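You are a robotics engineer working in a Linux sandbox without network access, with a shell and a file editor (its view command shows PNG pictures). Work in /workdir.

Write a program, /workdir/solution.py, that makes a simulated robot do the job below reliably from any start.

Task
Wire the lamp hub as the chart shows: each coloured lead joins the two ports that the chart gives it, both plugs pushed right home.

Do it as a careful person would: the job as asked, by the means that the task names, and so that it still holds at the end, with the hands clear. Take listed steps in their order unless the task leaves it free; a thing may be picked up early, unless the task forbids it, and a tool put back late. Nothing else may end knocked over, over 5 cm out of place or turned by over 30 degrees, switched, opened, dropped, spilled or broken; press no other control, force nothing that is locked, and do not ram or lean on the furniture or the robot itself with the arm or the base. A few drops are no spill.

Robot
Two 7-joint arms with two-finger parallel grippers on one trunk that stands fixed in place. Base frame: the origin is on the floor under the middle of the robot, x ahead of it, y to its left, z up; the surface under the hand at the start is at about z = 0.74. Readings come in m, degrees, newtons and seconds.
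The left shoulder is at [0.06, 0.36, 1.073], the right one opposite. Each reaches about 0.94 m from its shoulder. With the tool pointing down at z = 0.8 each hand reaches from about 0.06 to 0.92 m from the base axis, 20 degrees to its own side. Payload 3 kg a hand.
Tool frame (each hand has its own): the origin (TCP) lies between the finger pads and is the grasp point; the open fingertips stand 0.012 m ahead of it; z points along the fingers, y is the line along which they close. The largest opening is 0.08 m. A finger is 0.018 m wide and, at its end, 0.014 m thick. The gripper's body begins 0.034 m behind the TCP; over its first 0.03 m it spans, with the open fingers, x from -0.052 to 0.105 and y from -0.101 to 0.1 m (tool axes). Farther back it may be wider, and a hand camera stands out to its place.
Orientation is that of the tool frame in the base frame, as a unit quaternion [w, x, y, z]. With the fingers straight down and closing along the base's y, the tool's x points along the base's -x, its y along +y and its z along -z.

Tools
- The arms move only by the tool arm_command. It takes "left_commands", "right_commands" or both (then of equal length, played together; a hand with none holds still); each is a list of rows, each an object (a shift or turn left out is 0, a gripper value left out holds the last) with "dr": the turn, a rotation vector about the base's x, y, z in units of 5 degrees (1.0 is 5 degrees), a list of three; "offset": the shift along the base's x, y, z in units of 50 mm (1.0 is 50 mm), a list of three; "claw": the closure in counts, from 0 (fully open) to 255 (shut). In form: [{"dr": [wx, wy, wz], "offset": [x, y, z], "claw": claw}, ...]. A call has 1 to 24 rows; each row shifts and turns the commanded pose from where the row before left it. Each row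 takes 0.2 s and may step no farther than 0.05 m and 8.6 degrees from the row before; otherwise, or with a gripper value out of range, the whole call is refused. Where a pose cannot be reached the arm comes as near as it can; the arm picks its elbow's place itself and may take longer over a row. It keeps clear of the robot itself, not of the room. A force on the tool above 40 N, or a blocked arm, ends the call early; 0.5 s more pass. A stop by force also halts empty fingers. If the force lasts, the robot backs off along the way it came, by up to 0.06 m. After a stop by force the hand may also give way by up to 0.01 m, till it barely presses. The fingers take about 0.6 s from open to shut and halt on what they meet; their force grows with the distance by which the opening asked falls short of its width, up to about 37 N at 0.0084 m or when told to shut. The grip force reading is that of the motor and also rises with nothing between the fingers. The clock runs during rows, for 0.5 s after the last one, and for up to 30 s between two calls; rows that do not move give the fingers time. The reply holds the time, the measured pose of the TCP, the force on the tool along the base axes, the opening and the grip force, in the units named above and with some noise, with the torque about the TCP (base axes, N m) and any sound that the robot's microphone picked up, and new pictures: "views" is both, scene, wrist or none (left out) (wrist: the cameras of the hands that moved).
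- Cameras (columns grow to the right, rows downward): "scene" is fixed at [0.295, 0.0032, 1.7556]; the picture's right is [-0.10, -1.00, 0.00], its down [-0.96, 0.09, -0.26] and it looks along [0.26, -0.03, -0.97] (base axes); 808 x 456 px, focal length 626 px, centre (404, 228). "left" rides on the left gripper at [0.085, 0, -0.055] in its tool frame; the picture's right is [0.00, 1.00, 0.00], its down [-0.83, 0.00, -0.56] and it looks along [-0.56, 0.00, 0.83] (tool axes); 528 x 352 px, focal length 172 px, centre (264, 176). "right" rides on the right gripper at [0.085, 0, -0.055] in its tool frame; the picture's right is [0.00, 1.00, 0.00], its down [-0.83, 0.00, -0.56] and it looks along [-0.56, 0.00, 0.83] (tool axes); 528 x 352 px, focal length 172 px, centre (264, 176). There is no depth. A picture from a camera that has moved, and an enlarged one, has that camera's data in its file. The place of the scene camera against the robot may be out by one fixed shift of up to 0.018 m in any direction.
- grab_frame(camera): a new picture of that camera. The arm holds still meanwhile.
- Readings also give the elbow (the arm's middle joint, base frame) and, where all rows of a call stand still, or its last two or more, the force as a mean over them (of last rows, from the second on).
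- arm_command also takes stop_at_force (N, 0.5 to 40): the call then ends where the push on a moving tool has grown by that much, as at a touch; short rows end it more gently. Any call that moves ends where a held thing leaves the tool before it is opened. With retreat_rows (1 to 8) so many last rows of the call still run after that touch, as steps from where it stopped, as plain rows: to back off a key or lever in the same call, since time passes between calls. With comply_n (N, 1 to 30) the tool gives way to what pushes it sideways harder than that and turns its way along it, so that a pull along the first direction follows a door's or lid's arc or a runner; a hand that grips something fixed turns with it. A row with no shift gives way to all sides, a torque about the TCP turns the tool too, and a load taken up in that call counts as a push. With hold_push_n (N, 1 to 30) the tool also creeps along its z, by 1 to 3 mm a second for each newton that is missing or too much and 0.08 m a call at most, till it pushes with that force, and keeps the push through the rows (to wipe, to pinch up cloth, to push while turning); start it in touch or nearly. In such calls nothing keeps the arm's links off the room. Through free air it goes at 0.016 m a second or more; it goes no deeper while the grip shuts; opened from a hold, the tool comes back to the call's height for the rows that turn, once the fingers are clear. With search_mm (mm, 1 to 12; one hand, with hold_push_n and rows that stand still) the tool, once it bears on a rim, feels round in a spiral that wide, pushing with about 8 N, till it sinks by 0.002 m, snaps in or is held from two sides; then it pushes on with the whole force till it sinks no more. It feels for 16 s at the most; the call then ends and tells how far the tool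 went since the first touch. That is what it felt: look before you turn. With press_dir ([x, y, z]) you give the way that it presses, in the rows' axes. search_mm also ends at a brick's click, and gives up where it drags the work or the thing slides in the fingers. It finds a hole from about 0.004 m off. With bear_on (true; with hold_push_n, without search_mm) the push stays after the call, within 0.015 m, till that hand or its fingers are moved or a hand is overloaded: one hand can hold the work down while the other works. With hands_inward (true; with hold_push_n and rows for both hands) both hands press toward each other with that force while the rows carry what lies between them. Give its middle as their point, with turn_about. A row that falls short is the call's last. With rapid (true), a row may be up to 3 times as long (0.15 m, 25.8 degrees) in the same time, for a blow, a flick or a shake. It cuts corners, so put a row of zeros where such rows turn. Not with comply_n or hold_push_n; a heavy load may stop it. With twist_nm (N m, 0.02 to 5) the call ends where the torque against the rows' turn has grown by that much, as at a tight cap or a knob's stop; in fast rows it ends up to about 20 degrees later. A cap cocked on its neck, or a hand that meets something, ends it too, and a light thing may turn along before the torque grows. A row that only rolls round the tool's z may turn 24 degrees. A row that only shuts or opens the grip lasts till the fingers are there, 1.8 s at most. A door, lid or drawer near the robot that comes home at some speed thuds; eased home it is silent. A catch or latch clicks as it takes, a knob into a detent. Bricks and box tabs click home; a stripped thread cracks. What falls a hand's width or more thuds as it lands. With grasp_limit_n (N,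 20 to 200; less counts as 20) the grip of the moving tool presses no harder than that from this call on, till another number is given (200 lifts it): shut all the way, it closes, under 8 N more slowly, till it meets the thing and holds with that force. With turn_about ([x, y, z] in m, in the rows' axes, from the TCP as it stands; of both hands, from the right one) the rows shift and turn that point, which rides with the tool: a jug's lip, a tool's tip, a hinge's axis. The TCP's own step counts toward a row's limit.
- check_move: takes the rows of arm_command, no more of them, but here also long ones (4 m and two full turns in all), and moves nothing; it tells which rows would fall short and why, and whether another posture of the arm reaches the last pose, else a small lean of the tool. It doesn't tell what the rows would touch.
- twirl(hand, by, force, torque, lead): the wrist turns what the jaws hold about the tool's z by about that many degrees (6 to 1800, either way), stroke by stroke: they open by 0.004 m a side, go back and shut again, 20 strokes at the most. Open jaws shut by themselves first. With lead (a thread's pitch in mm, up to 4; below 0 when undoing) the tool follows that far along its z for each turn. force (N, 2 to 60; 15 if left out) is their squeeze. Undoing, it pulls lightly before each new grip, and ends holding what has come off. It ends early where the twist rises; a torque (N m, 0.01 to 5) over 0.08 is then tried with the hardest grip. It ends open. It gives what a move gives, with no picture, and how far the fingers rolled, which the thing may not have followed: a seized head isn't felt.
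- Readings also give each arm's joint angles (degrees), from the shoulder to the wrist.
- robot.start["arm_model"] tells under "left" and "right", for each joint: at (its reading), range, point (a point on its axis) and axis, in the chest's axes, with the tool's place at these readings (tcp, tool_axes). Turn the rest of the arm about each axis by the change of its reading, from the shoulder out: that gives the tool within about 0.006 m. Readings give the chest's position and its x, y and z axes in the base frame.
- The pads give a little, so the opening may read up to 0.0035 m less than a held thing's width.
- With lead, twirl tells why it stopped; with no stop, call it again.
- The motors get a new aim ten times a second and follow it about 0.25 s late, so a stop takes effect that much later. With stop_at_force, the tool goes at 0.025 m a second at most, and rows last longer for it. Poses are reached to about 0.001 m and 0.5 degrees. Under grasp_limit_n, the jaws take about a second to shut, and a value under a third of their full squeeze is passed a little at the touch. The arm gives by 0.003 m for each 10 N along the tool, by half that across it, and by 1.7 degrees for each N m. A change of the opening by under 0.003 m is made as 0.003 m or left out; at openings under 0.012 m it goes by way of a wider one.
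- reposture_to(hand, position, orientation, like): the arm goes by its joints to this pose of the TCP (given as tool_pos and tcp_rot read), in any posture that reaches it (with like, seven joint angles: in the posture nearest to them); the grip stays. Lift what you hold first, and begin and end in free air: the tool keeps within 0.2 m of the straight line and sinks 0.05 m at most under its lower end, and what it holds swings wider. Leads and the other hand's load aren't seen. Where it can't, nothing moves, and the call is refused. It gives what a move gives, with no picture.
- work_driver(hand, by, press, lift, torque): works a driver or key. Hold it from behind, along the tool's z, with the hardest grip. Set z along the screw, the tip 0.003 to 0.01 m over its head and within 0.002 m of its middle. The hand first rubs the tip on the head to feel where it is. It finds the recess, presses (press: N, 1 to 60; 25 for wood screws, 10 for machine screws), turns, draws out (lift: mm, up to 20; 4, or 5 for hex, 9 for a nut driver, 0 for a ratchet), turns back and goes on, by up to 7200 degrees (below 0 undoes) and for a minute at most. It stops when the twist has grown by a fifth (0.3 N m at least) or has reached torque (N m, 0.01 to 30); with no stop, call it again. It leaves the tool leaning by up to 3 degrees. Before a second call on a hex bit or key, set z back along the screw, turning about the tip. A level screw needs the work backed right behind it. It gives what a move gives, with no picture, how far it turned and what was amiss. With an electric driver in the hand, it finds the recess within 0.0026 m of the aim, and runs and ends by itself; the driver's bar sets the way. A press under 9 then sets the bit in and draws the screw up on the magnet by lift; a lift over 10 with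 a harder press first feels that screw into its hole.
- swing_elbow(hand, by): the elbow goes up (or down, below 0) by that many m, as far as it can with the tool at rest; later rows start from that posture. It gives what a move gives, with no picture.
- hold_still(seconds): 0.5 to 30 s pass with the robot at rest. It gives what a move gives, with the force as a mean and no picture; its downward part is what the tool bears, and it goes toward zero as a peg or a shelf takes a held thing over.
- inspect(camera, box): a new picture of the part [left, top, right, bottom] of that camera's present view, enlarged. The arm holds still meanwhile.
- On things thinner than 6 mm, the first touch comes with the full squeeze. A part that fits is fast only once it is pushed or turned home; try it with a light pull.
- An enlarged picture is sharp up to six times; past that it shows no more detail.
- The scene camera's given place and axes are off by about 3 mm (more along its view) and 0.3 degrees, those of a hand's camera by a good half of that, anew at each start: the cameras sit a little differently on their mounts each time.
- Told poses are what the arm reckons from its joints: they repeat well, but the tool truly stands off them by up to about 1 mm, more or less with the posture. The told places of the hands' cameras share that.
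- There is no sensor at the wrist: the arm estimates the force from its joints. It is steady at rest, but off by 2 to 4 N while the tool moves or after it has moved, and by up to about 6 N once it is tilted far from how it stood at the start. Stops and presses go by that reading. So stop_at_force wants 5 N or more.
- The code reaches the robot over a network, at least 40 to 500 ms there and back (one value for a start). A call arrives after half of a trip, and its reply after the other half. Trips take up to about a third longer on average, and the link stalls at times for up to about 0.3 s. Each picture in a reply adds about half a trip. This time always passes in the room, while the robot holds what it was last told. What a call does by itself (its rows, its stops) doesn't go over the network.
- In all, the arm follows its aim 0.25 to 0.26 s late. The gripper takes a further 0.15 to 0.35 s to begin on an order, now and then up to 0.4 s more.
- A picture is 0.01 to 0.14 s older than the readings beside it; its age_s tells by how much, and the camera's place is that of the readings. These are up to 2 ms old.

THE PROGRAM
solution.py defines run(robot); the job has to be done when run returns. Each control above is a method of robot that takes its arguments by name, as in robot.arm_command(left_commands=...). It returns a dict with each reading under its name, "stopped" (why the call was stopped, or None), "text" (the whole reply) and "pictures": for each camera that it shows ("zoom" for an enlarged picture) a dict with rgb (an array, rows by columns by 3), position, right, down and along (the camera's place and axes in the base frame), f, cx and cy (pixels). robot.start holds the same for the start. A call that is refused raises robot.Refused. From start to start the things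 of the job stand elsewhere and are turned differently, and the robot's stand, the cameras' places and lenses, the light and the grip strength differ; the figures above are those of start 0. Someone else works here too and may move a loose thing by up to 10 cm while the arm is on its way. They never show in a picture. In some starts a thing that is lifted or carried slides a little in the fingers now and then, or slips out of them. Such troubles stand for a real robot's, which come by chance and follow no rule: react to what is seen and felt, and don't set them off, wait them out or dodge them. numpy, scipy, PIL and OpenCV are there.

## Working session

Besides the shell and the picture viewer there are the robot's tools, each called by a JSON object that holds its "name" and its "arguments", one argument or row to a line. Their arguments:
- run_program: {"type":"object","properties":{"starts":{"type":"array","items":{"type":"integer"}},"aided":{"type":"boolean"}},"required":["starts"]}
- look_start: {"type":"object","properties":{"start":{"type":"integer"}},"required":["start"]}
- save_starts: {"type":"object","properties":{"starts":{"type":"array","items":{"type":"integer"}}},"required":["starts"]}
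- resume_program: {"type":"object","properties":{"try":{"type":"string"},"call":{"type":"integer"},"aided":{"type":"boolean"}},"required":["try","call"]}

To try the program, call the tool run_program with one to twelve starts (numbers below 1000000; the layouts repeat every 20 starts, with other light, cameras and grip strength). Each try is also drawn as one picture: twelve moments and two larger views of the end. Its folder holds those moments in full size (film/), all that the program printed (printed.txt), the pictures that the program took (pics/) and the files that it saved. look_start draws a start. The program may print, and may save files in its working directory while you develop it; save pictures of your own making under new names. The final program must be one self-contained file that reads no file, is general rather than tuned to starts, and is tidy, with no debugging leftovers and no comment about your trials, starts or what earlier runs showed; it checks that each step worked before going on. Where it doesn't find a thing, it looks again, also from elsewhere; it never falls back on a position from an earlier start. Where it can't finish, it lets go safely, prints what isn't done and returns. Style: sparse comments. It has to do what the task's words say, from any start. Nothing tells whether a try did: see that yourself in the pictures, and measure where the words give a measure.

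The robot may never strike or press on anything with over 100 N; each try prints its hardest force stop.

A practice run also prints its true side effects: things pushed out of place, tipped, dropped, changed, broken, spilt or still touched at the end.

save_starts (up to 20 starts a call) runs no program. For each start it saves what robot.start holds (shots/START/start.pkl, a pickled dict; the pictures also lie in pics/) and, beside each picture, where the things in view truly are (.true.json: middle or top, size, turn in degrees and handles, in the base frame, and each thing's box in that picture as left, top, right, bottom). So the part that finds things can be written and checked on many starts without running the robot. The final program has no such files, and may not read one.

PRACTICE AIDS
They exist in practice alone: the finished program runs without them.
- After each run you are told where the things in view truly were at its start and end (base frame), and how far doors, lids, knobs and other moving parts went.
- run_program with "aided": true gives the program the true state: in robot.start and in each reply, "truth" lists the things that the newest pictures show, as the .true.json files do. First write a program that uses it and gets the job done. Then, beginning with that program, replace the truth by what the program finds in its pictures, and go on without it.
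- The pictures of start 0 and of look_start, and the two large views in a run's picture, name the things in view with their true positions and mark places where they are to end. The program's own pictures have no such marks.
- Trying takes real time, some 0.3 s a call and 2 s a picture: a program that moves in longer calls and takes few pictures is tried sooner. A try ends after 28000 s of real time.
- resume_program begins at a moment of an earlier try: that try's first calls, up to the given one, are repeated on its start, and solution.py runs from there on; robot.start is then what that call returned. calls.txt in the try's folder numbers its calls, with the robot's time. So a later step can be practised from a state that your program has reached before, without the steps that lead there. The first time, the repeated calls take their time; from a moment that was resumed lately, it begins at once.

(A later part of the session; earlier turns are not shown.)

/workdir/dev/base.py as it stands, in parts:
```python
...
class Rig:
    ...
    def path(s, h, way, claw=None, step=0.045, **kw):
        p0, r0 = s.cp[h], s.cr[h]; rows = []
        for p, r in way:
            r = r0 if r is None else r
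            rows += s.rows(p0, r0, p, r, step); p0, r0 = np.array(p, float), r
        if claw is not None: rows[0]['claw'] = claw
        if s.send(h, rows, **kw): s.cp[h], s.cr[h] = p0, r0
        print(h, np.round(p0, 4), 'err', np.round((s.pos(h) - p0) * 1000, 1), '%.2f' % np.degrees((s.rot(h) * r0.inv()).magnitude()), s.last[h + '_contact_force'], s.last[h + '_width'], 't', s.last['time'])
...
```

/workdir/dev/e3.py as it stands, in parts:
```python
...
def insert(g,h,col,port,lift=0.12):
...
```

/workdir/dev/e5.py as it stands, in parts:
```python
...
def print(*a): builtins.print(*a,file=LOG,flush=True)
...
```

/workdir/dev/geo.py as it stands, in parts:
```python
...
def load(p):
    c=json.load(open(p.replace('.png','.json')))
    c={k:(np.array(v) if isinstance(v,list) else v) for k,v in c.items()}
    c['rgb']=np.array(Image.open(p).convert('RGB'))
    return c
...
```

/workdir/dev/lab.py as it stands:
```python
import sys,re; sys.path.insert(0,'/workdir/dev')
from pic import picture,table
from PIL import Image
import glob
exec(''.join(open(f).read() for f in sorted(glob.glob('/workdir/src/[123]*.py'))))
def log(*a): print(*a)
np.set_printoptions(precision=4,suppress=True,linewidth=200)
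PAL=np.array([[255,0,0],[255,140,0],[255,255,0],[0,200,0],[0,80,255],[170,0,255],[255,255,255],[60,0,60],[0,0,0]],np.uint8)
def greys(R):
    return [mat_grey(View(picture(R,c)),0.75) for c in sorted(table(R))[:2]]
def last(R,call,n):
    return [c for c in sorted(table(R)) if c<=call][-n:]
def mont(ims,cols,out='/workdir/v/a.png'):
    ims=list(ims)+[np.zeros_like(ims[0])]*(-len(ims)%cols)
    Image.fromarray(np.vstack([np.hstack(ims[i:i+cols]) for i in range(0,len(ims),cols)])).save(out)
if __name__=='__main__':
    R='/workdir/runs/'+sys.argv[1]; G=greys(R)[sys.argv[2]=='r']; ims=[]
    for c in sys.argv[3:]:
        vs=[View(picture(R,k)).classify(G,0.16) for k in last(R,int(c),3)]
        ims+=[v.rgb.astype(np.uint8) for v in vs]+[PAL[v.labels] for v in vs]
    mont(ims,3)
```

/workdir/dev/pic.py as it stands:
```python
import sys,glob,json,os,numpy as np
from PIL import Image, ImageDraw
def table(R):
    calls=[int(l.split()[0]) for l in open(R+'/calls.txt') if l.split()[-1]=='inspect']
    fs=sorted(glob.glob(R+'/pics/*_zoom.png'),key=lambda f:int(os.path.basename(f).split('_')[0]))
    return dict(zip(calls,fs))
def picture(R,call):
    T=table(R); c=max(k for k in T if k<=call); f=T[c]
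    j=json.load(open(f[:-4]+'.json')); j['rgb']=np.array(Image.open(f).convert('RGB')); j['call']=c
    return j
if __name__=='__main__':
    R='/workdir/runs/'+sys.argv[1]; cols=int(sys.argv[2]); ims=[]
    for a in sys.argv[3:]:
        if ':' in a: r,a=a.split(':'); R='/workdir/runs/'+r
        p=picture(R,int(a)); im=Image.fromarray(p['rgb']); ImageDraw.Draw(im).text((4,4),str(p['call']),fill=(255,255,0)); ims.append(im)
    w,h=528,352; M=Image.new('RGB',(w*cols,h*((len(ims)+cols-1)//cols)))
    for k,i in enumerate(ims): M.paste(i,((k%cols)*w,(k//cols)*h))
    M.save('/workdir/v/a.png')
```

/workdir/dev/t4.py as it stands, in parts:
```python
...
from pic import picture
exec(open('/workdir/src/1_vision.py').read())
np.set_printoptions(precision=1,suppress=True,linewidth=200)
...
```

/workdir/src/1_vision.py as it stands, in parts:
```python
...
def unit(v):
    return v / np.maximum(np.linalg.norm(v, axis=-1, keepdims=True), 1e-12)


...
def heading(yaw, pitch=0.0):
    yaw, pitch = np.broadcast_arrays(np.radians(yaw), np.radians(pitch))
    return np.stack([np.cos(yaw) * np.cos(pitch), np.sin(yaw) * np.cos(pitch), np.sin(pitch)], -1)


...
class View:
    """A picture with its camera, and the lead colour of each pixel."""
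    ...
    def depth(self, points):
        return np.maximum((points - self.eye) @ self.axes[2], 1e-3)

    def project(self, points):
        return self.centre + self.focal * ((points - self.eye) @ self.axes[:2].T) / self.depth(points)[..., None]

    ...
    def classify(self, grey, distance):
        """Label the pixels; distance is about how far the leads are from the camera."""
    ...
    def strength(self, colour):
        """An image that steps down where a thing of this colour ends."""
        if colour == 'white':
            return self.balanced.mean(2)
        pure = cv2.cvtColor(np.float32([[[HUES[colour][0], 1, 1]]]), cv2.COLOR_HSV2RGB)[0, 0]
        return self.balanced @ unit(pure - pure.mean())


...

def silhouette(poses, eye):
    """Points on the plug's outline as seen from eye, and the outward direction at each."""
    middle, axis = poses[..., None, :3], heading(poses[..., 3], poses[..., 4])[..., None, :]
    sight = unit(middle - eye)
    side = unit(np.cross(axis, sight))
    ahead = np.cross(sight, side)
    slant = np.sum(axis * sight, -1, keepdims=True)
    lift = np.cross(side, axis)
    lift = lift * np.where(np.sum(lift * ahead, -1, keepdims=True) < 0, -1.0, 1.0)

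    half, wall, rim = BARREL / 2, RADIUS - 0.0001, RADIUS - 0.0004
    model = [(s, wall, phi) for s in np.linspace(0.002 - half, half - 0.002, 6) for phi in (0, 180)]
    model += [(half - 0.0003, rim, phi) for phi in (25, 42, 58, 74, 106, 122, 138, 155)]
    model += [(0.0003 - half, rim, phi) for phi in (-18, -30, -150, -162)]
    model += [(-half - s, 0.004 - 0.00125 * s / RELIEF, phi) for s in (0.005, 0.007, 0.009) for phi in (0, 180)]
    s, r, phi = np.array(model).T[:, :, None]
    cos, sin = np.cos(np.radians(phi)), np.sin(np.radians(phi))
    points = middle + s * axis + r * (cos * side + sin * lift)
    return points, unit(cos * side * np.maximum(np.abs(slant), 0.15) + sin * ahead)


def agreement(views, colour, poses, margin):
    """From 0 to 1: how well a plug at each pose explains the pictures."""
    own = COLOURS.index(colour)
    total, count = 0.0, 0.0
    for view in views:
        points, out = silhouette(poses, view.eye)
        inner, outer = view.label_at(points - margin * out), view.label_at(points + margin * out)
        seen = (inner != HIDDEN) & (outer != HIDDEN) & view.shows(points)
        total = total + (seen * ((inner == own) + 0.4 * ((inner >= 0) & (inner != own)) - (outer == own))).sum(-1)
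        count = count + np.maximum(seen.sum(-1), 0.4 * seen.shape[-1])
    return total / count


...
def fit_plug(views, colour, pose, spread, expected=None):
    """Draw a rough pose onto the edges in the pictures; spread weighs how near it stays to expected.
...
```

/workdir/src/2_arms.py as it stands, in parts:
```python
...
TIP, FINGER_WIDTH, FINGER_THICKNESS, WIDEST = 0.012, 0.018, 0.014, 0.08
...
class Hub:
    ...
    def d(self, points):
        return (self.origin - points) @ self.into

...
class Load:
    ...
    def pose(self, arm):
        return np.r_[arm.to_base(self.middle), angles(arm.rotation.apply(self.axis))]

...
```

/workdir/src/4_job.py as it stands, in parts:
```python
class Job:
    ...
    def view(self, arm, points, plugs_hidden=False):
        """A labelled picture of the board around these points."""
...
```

```bash
cd /workdir && grep -E 'loose|MOVE' runs/008_start0/log.txt | head -60 | cut -c1-110 | awk '/MOVE/{print}' | head -40; grep -n "loose" runs/008_start0/log.txt | sed -n '8,22p' | cut -c1-60
```

```text
[48 70] MOVE yellow end 0 left (51, 120) cost 5.1
[72 115] MOVE yellow end 1 left (-3, 142) cost 3.9
[96 159] MOVE yellow end 0 left port 1 cost 2.6
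[156 240] MOVE yellow end 1 left port 3 cost 1.0
[172 262] MOVE yellow end 1 right port 3 cost 1.0
[188 286] MOVE yellow end 1 left port 3 cost 1.0
[204 307] MOVE yellow end 1 right port 3 cost 1.0
[223 337] MOVE yellow end 1 left port 3 cost 1.0
[264 393] MOVE red end 1 left (-129, 120) cost 3.0
[288 436] MOVE red end 0 left port 9 cost 2.0
[327 490] MOVE red end 1 right port 12 cost 1.0
[371 553] MOVE green end 1 left (-9, 120) cost 3.0
[395 596] MOVE green end 0 left port 6 cost 2.0
[414 621] MOVE green end 0 right port 6 cost 2.0
[433 651] MOVE green end 0 left port 6 cost 2.0
[452 675] MOVE green end 0 right port 6 cost 2.0
[476 720] MOVE green end 1 right port 11 cost 2.5
[515 781] MOVE green end 0 right port 6 cost 1.0
[554 836] MOVE orange end 1 left port 7 cost 2.8
[598 900] MOVE orange end 0 left port 2 cost 1.0
[609 915] MOVE orange end 0 right port 2 cost 1.0
[628 944] MOVE orange end 0 left port 2 cost 1.0
[647 969] MOVE orange end 0 right port 2 cost 1.0
[664 996] MOVE orange end 0 left port 2 cost 1.0
[689 1047] MOVE orange end 0 left port 2 cost 1.0
[730 1113] MOVE blue end 1 left (147, 138) cost 5.6
46:[48 70] loose yellow [((0.94), -139, 63, 0), ((0.94), -91
70:[72 115] loose yellow [((0.96), -137, 60, -13), ((0.95), 
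94:[96 159] loose yellow [((0.97), -2, 136, 27), ((0.97), 41
176:[156 240] loose yellow [((0.97), 9, 139, -37), ((0.96), 
192:[172 262] loose yellow [((0.98), 8, 139, -37), ((0.96), 
208:[188 286] loose yellow [((0.97), 8, 139, -37), ((0.96), 
224:[204 307] loose yellow [((0.97), 10, 139, -40), ((0.97),
243:[223 337] loose yellow [((0.98), 10, 141, -37), ((0.98),
295:[264 393] loose red [((0.96), 21, 62, 2), ((0.96), 20, 6
319:[288 436] loose red [((0.97), -130, 121, -12), ((0.97), 
368:[327 490] loose red [((0.97), -132, 122, -9), ((0.96), -
427:[371 553] loose green [((0.96), 80, 51, -1), ((0.96), 79
451:[395 596] loose green [((0.97), -11, 122, -12), ((0.96),
470:[414 621] loose green [((0.98), -11, 122, -12), ((0.98),
489:[433 651] loose green [((0.97), -11, 121, -12), ((0.97),
```

```bash
cd /workdir
cat > /tmp/f.py <<'EOF'
import json,numpy as np
from PIL import Image,ImageDraw
j=json.load(open('start0/pics/000_left.json')); print({k:v for k,v in j.items() if k!='rgb'})
im=Image.open('start0/pics/000_left.png').convert('RGB'); S=4
box=(130,150,400,352)
im=im.crop(box).resize(((box[2]-box[0])*S,(box[3]-box[1])*S),Image.BICUBIC); d=ImageDraw.Draw(im)
eye=np.array([0.085,0,-0.055]); ax=np.array([[0,1,0],[-0.83,0,-0.56],[-0.56,0,0.83]])
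def P(p):
    q=ax@(np.array(p)-eye); return ((264+172*q[0]/q[2]-box[0])*S,(176+172*q[1]/q[2]-box[1])*S)
for z in (0.012,0,-0.012,-0.024,-0.034):
    d.line([P([0.009,0.03,z]),P([0.009,0.09,z])],fill=(255,0,0)); d.text(P([0.009,0.02,z]),'%d'%(z*1e3),fill=(255,255,0))
for y in (0.04,0.05,0.06,0.07,0.08,0.09):
    d.line([P([0.009,y,0.012]),P([0.009,y,-0.034])],fill=(0,255,0)); d.text(P([0.009,y,0.018]),'%d'%(y*1e3),fill=(255,255,0))
im.save('v/a.png')
EOF
python /tmp/f.py
```

```text
{'position': [0.544, 0.1895, 1.1524], 'right': [-0.0009, 1.0, -0.0005], 'down': [0.8274, 0.001, 0.5618], 'along': [0.5618, 0.0002, -0.8274], 'f': 171.6, 'cx': 264.0, 'cy': 176.0, 'age_s': 0.081}
```

View /workdir/v/a.png

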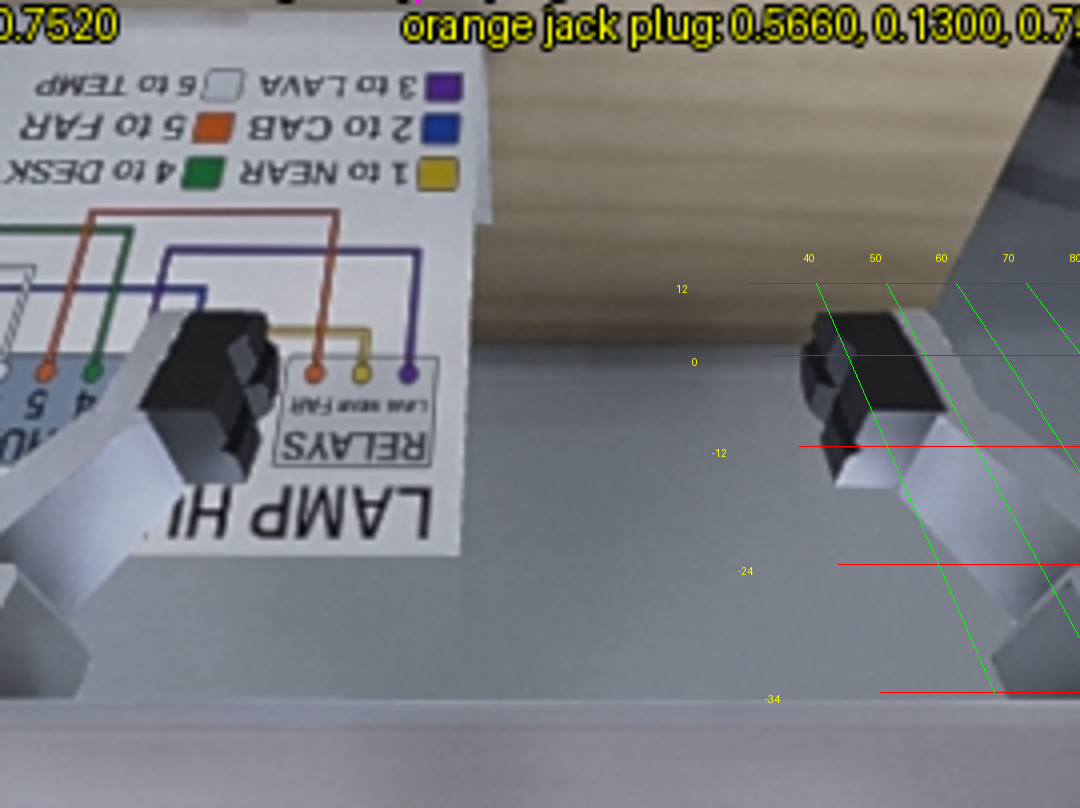

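```bash
cd /workdir && grep -E 'loose (blue|purple)' runs/008_start0/log.txt | cut -c1-120 | head -12; python - <<'EOF'
import sys; sys.path.insert(0,'dev')
from pic import *
for r in ('008_start31','008_start0'):
    print([c for c in sorted(table('runs/'+r)) if 960<c<1045 or 725<c<732][:30])
EOF
python dev/pic.py 008_start31 3 968 1016 1040 969 1017 1041
```

```text
[43 63] loose blue [((0.96), 351, 61, 1), ((0.96), 302, 60, 2), ((0.51), 352, 84, 170), ((0.5), 314, 269, 124)]
[43 63] loose purple [((0.96), -360, 63, 1), ((0.96), -312, 61, 1), ((0.45), -477, 29, 136), ((0.44), -467, 27, 29)]
[730 1113] loose blue [((0.96), 351, 61, 1), ((0.96), 302, 60, 1)]
[754 1157] loose blue [((0.97), 149, 141, -24), ((0.97), 148, 140, -20), ((0.96), 348, 59, 16), ((0.75), 160, 158, 141)]
[778 1199] loose blue [((0.97), 146, 144, -36), ((0.97), 227, 128, -18), ((0.94), 147, 144, -36), ((0.81), 279, 328, 112
[802 1244] loose blue [((0.97), -8, 126, -21), ((0.97), 220, 121, 38), ((0.95), -8, 127, -21)]
[843 1300] loose blue [((0.97), -10, 128, -17), ((0.97), -10, 127, -18), ((0.77), 94, 16, -6), ((0.7), 137, 22, 7), ((0.
[887 1365] loose purple [((0.96), -311, 60, 1), ((0.96), -359, 60, 1)]
[911 1415] loose purple [((0.97), -50, 125, 38), ((0.97), -51, 123, 46), ((0.95), -354, 57, -44), ((0.48), -463, 25, 32)
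[935 1462] loose purple [((0.97), -38, 139, 44), ((0.97), -39, 138, 45), ((0.97), -155, 136, -18), ((0.95), -155, 137, -
[959 1510] loose purple [((0.92), -118, 154, -76), ((0.86), -112, 154, -81), ((0.68), 17, 28, 8), ((0.66), 61, 151, 144)
[970 1524] loose purple [((0.98), -107, 165, -92), ((0.94), -105, 166, -94), ((0.91), 109, 27, 18), ((0.83), 206, 122, 7
[965, 968, 969, 972, 974, 976, 979, 992, 993, 996, 998, 1000, 1003, 1016, 1017, 1020, 1022, 1024, 1027, 1040, 1041, 1044]
[726, 729, 730, 962, 964, 966, 969, 970, 973, 975, 977, 980, 989, 994, 1015, 1018, 1019, 1022, 1024, 1026, 1029, 1037, 1038, 1041, 1043]
```

View /workdir/v/a.png

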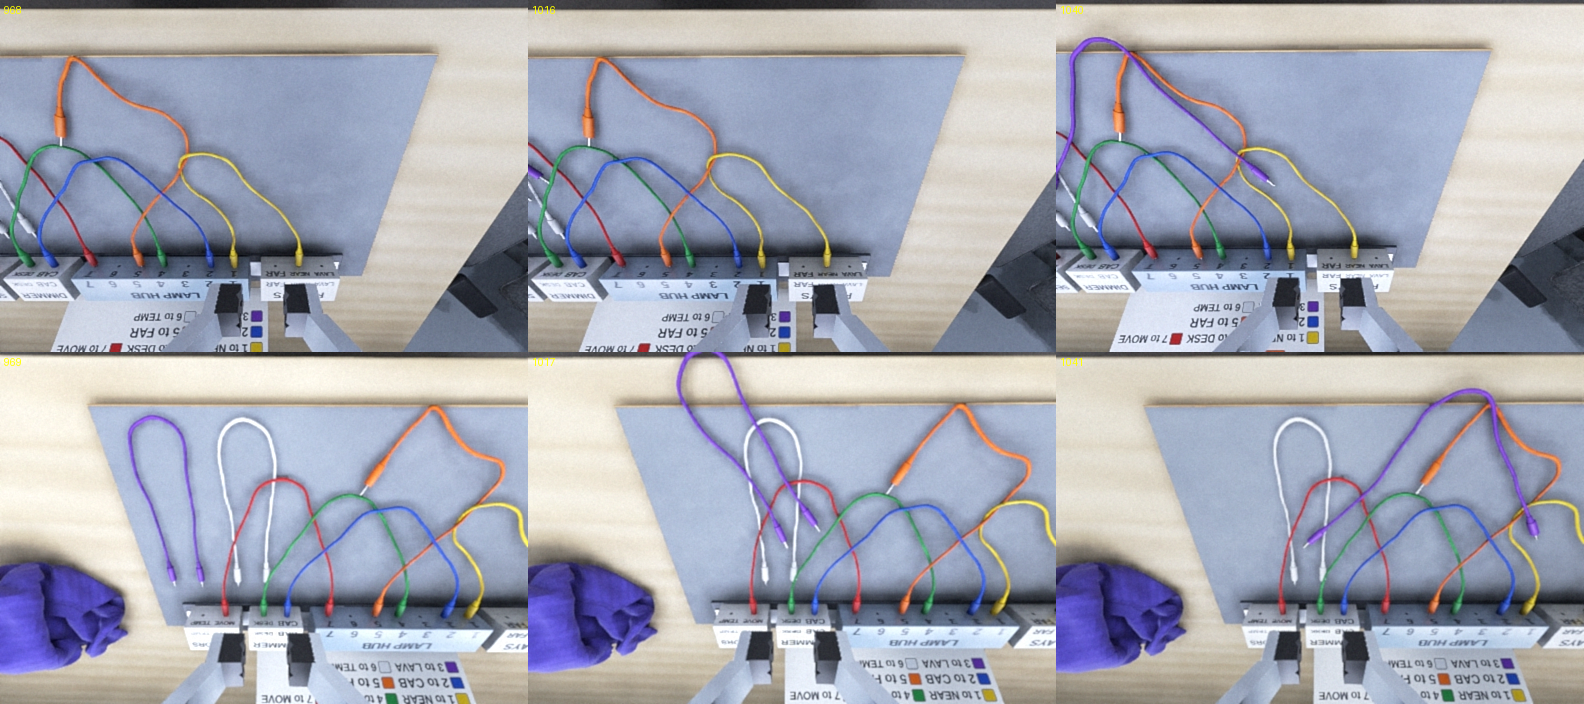

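```bash
cd /workdir && cat > dev/t6.py <<'EOF'
import sys,pickle,glob; sys.path.insert(0,'/workdir/dev')
from lab import *
np.set_printoptions(precision=1)
ims=[]
for f in sorted(glob.glob('/workdir/runs/008_*/k*_held.pkl')):
    d=pickle.load(open(f,'rb')); v=View(d['view']).classify(d['grey'],0.1); R=Rotation.from_quat(d['rotation']); e=d['expected']
    def shows(p):
        x,y,_=np.moveaxis((p-d['position'])@R.as_matrix(),-1,0)
        return (x>FINGER_WIDTH/2+0.0005)|(np.abs(y-d['middle'][1])<0.0035)
    v.shows=shows
    p,s=fit_plug([v],d['colour'],e,[0.003,0.002,0.002,1,8])
    ax=R.inv().apply(heading(p[3],p[4])); ax0=R.inv().apply(heading(e[3],e[4]))
    print(f[-22:-9],d['colour'][:3],(p-e)[:3]*1e3,'pitch in tool: fit %.1f expected %.1f'%(np.degrees(np.arcsin(ax[2])),np.degrees(np.arcsin(ax0[2]))),'share %.2f'%s,'mid',d['middle']*1e3)
    im=v.rgb.astype(np.uint8).copy(); pts=silhouette(p,v.eye)[0]
    for q,ok in zip(v.project(pts),shows(pts)): cv2.circle(im,tuple(int(round(a)) for a in q),2,(0,255,255) if ok else (255,0,255),-1)
    ims.append(im[:,154:374])
mont(ims[:16],8)
EOF
python dev/t6.py
```

```text
_start0/k0116 yel [-3.1  1.2  2.1] pitch in tool: fit 5.0 expected 4.6 share 0.95 mid [1.2 0.  9.3]
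_start0/k0243 yel [-0.7 -0.1  1.7] pitch in tool: fit 4.6 expected 4.6 share 1.00 mid [0.8 1.2 9.5]
_start0/k0307 red [-3.6 -0.2  2.9] pitch in tool: fit 2.5 expected 0.8 share 1.00 mid [-1.9  1.2  7. ]
_start0/k0346 red [-0.6  0.7  0.9] pitch in tool: fit 3.0 expected 3.9 share 1.00 mid [-1.4  0.   5.4]
_start0/k0496 gre [-0.9  0.1  0.6] pitch in tool: fit 2.0 expected 2.9 share 1.00 mid [-1.8  0.7  6. ]
_start0/k0534 gre [-1.1  0.2  0.8] pitch in tool: fit 3.6 expected 4.7 share 1.00 mid [-1.7  0.9  6.4]
_start0/k0573 ora [-1.9  0.2  0.9] pitch in tool: fit 2.5 expected 2.6 share 1.00 mid [-2.1  1.   6. ]
_start0/k0708 ora [-1.  -0.2  0.8] pitch in tool: fit 3.4 expected 3.8 share 1.00 mid [-2.2  1.3  4.9]
_start0/k0822 blu [-1.6  0.1  0.9] pitch in tool: fit 2.6 expected 3.1 share 1.00 mid [0.  1.1 5.7]
_start0/k0862 blu [-0.6 -0.2  0.6] pitch in tool: fit 2.1 expected 2.9 share 1.00 mid [-2.   1.1  5.7]
_start0/k0989 pur [-0.6 -0.4 -0.7] pitch in tool: fit 8.9 expected 3.5 share 0.67 mid [-10.    1.3   8.1]
_start0/k0994 pur [ 0.2  0.  -1.5] pitch in tool: fit -2.7 expected 3.5 share 0.58 mid [-10.    1.3   8.1]
_start0/k1229 whi [ 0.2 -0.1  0. ] pitch in tool: fit 2.6 expected 3.3 share 0.50 mid [-2.5  0.8  5.8]
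_start0/k3046 whi [-1.3 -0.1  1. ] pitch in tool: fit 17.4 expected 16.1 share 0.50 mid [-10.4   0.8   7.2]
start31/k0135 yel [-3.7 -1.4  0.7] pitch in tool: fit 21.5 expected 18.0 share 0.67 mid [-0.2  0.  15.1]
start31/k0180 yel [-2.5  0.1  1.9] pitch in tool: fit 6.9 expected 6.0 share 1.00 mid [ 0.8 -1.4 12.4]
start31/k0389 red [-1.4  1.   1.3] pitch in tool: fit 1.7 expected 4.0 share 1.00 mid [-1.7  0.   9.8]
start31/k0433 red [-0.9  0.   0.8] pitch in tool: fit 2.3 expected 4.6 share 1.00 mid [-2.3  0.9  9.4]
start31/k0520 gre [-3.1  0.3  1.6] pitch in tool: fit 16.3 expected 16.5 share 0.82 mid [-0.9 -1.3 11.7]
start31/k0564 gre [-0.6  0.1  0.6] pitch in tool: fit 2.3 expected 4.5 share 1.00 mid [-1.9  1.  10.3]
start31/k0608 ora [-1.2  0.1  0.9] pitch in tool: fit 2.6 expected 3.9 share 1.00 mid [-2.1 -1.   8.9]
start31/k0907 blu [-0.7 -0.7  0.5] pitch in tool: fit 2.0 expected 3.5 share 1.00 mid [-2.3 -0.9 10.6]
start31/k0948 blu [-1.   0.2  0.5] pitch in tool: fit 5.6 expected 7.4 share 1.00 mid [-2.2  1.1  7.8]
start31/k1060 pur [ 2.2 -0.2 -0.7] pitch in tool: fit -0.1 expected 7.5 share 0.75 mid [-9.5 -1.6 11.5]
start31/k1104 pur [-1.6 -0.4  1.2] pitch in tool: fit 4.9 expected 6.1 share 1.00 mid [-1.6 -1.7  9.2]
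start31/k1147 whi [-0.8  0.1  1.3] pitch in tool: fit 2.6 expected 0.6 share 0.62 mid [1.3 1.2 8.3]
start31/k1887 ora [-3.4  1.   1.6] pitch in tool: fit 9.8 expected 9.9 share 1.00 mid [-2.  -2.1  7.6]
start31/k2129 whi [-0.2 -0.5  0.5] pitch in tool: fit 10.3 expected 11.7 share 0.47 mid [-1.6  1.4  6.5]
```

View /workdir/v/a.png

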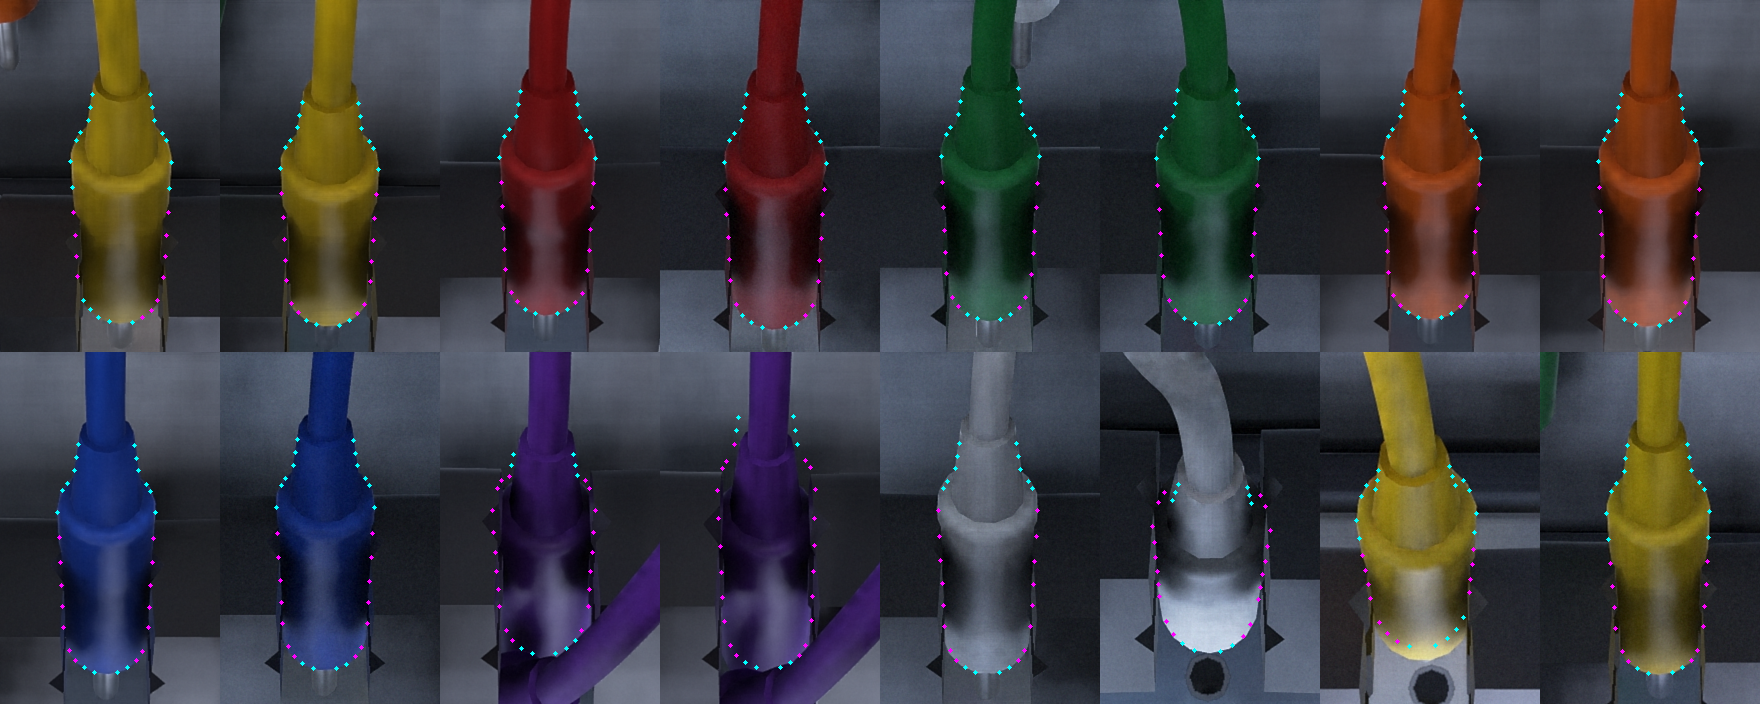

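```bash
cd /workdir && cat > dev/t7.py <<'EOF'
import sys,pickle,glob; sys.path.insert(0,'/workdir/dev')
from lab import *
np.set_printoptions(precision=2)
def resid(view,colour,pose):
    image=view.strength(colour); points,out=silhouette(pose,view.eye); scale=view.depth(pose[:3])/view.focal
    at=view.project(points); normal=unit(view.project(points+1e-4*out)-at); steps=np.arange(-0.001/scale,0.001/scale,0.1)
    line=at[:,None]+steps[:,None]*normal[:,None]
    prof=ndimage.map_coordinates(image,[line[...,1],line[...,0]],order=1,mode='nearest')
    fall=-ndimage.gaussian_filter1d(prof,7,axis=1,order=1,mode='nearest'); return steps[fall.argmax(1)]*scale*1e3
S=[]
for run in ('008_start0','008_start31'):
    R='/workdir/runs/'+run; G=greys(R); L=open(R+'/log.txt').read().split('\n'); T=sorted(table(R))
    for k,l in enumerate(L):
        m=re.match(r'\[(\d+) \d+\] MOVE (\w+) end \d (\w+)',l)
        if m: side=m[3]
        m=re.match(r'\[(\d+) \d+\] study (\w+) rough .* fit \[(.*)\]',l)
        if m and int(m[1])<1200 and m[2]!='white':
            p=np.array(m[3].split(),float)
            if abs(p[4])<2 and p[2]<0.758 and abs(p[3])<20:
                c=int(m[1]); i=T.index(c)
                S.append((m[2],p,[picture(R,q) for q in T[i-2:i+2]],G[side=='right']))
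pickle.dump(S,open('/tmp/S.pkl','wb')); print(len(S))
out=[]
for colour,p,pics,g in S:
    vs=[View(q).classify(g,0.16) for q in pics]; p=p.copy(); p[4]=0
    p,s=fit_plug(vs[:3],colour,p,[0.01,0.01,0.01,30,0.01])
    p2,s2=fit_plug(vs[3:],colour,p,[0.01,0.01,0.0001,30,0.01])
    if s2>0.9: out.append([resid(v,colour,p) for v in vs[:3]]+[resid(vs[3],colour,p2)])
out=np.median(np.array(out),0)
for n,o in zip(('side1','side2','over','last'),out): print(n,'wall',o[:12],'\n  front',o[12:20],'rear',o[20:24],'relief',o[24:])
EOF
python dev/t7.py
```

```text
37
side1 wall [ 0.03  0.06 -0.08  0.06 -0.06  0.06 -0.08  0.06 -0.08  0.04 -0.15  0.04] 
  front [-0.15 -0.01  0.08  0.08  0.02  0.03 -0.05 -0.1 ] rear [-0.52 -0.41 -0.47 -0.56] relief [-0.17 -0.08 -0.13 -0.08 -0.09  0.  ]
side2 wall [ 0.04  0.12  0.01  0.07  0.01  0.03  0.    0.02 -0.01  0.01 -0.02 -0.02] 
  front [-0.15 -0.08  0.01  0.    0.04  0.   -0.09 -0.18] rear [-0.57 -0.54 -0.4  -0.52] relief [-0.16  0.01 -0.14  0.01 -0.13 -0.  ]
over wall [ 0.18 -0.12  0.18 -0.14  0.16 -0.12  0.2  -0.2   0.2  -0.21  0.18 -0.2 ] 
  front [-0.06  0.02  0.03 -0.1  -0.08 -0.13 -0.23 -0.39] rear [-0.06 -0.01 -0.13 -0.34] relief [ 0.08 -0.2   0.14 -0.2   0.12 -0.16]
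last wall [0.15 0.14 0.09 0.1  0.09 0.12 0.1  0.1  0.07 0.1  0.07 0.08] 
  front [-0.07 -0.06 -0.04  0.   -0.01 -0.06 -0.05 -0.08] rear [-0.28 -0.38 -0.41 -0.32] relief [0.03 0.02 0.03 0.04 0.1  0.1 ]
```

```bash
cd /workdir && cat > dev/t8.py <<'EOF'
import sys,pickle,glob; sys.path.insert(0,'/workdir/dev')
import lab; from lab import *
np.set_printoptions(precision=2)
S=pickle.load(open('/tmp/S.pkl','rb'))[::2]
S=[(c,p,[View(q).classify(g,0.16) for q in pics]) for c,p,pics,g in S]
H=[]
for f in sorted(glob.glob('/workdir/runs/008_*/k*_held.pkl')):
    d=pickle.load(open(f,'rb'))
    if d['colour']!='white' and -0.003<d['middle'][0]<-0.001 and int(f[-13:-9]) not in (948,1104,1887): H.append((d,View(d['view']).classify(d['grey'],0.1)))
src=open('/workdir/src/1_vision.py').read(); a=src.index('def silhouette'); b=src.index('def agreement')
for wall,fs,fr,rs,rr,r0 in [(5.4,.3,5.1,.3,5.1,4.0),(5.5,.3,5.1,.5,4.7,4.0),(5.5,.4,5.0,.7,4.7,4.0),(5.5,.4,5.0,.3,4.6,4.0),(5.5,.4,5.0,.3,4.5,4.05)]:
    t=src[a:b].replace('RADIUS - 0.0001',str(wall/1e3)).replace('(half - 0.0003, rim,','(half - %f, %f,'%(fs/1e3,fr/1e3)).replace('(0.0003 - half, rim,','(%f - half, %f,'%(rs/1e3,rr/1e3)).replace('0.004 - 0.00125','%f - 0.00125'%(r0/1e3))
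    exec(t,lab.__dict__)
    A=[];B=[];C=[]
    for c,p,vs in S:
        q,s=lab.fit_plug(vs[:3],c,p,[0.01,0.01,0.01,30,30]); q2,s2=lab.fit_plug(vs[3:],c,q,[0.01,0.01,0.0001,30,30])
        A.append([q[4],q2[4],(q2-q)[0]*1e3])
    for d,v in H:
        R=Rotation.from_quat(d['rotation']); e=d['expected']
        def shows(p):
            x,y,_=np.moveaxis((p-d['position'])@R.as_matrix(),-1,0)
            return (x>FINGER_WIDTH/2+0.0005)|(np.abs(y-d['middle'][1])<0.0035)
        v.shows=shows
        p,s=lab.fit_plug([v],d['colour'],e,[0.003,0.002,0.002,1,8]); ax=R.inv().apply(heading(p[3],p[4]))
        B.append([(p-e)[0]*1e3,(p-e)[2]*1e3,np.degrees(np.arcsin(ax[2]))])
    print((wall,fs,fr,rs,rr,r0),'study/last pitch, dx',np.median(A,0),np.std(A,0),'held dx dz pitch',np.median(B,0),np.std(B,0))
EOF
python dev/t8.py
```

```text
(5.4, 0.3, 5.1, 0.3, 5.1, 4.0) study/last pitch, dx [-0.64 -3.59  0.36] [0.68 6.26 1.56] held dx dz pitch [-0.95  0.83  2.42] [0.81 0.61 0.55]
(5.5, 0.3, 5.1, 0.5, 4.7, 4.0) study/last pitch, dx [-0.7  -1.48  0.09] [0.55 3.19 0.64] held dx dz pitch [ 1.04 -0.97 -1.8 ] [0.91 0.64 0.6 ]
(5.5, 0.4, 5.0, 0.7, 4.7, 4.0) study/last pitch, dx [-0.46 -0.07 -0.04] [0.56 5.01 0.72] held dx dz pitch [ 1.74 -1.71 -4.16] [1.92 1.17 2.28]
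(5.5, 0.4, 5.0, 0.3, 4.6, 4.0) study/last pitch, dx [-0.53 -0.68  0.03] [0.5  4.07 0.6 ] held dx dz pitch [ 1.1  -0.86 -2.36] [0.81 0.57 0.57]
(5.5, 0.4, 5.0, 0.3, 4.5, 4.05) study/last pitch, dx [-0.53  0.35 -0.04] [0.57 4.32 0.68] held dx dz pitch [  1.03  -2.44 -10.47] [2.39 1.49 3.75]
```

```bash
cd /workdir && sed -i 's/for wall,fs,fr,rs,rr,r0 in .*/for wall,fs,fr,rs,rr,r0 in [(5.5,.3,5.1,.3,4.85,4.0),(5.45,.3,5.1,.3,4.8,4.0),(5.45,.3,5.05,.3,4.8,4.0)]:/' dev/t8.py && python dev/t8.py; grep -h -m3 "left holds\|left_finger_force" -r runs/008_start31/printed.txt | head; sed -n 1,12p runs/008_start31/calls.txt; grep "floor left" -B4 runs/008_start31/log.txt | cut -c1-420
```

```text
(5.5, 0.3, 5.1, 0.3, 4.85, 4.0) study/last pitch, dx [-0.92 -2.7   0.22] [0.57 4.31 0.95] held dx dz pitch [ 0.08 -0.07  0.34] [0.78 0.55 0.44]
(5.45, 0.3, 5.1, 0.3, 4.8, 4.0) study/last pitch, dx [-0.9  -2.67  0.19] [0.6  6.09 1.29] held dx dz pitch [ 0.   -0.02  0.33] [0.88 0.64 0.43]
(5.45, 0.3, 5.05, 0.3, 4.8, 4.0) study/last pitch, dx [-0.82 -2.6   0.17] [0.58 6.37 1.49] held dx dz pitch [ 0.09 -0.05  0.16] [0.88 0.63 0.48]
1 1.7 s arm_command
2 3.6 s arm_command
3 3.9 s inspect
4 4.6 s inspect
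5 8.9 s arm_command
6 12.3 s arm_command
7 12.5 s inspect
8 14.9 s arm_command
9 15.1 s inspect
10 16.7 s arm_command
11 17.0 s inspect
12 18.6 s arm_command
[33 50]    > right {} at [ 0.4201 -0.5502  0.9996] F [-0.1 -1.4  0. ] w 0.0  ["right joints allow a turn about the tool's z of: [140.0, -230.0]"]
[34 53]    > left {} at [0.6035 0.2115 0.8441] F [ 1.  -2.2 -0.5] w 0.0  ["left joints allow a turn about the tool's z of: [260.0, -140.0]"]
[35 54]    > left {} at [0.6037 0.2112 0.7815] F [0.  0.2 0.6] w 0.0  ["left joints allow a turn about the tool's z of: [260.0, -140.0]"]
[36 57]    > left {'stop_at_force': 6} at [0.6029 0.2111 0.7623] F [ 1.1 -0.1  1. ] w 0.0 STOP ["left joints allow a turn about the tool's z of: [260.0, -140.0]", "stopped in row 13 (left hand): the force on the tool changed by as much as was asked; the commanded pose now lies on the row's line, as far along as the tool got"]
[36 57] floor left [0.6041 0.2129 0.753 ] True 0.7503
```

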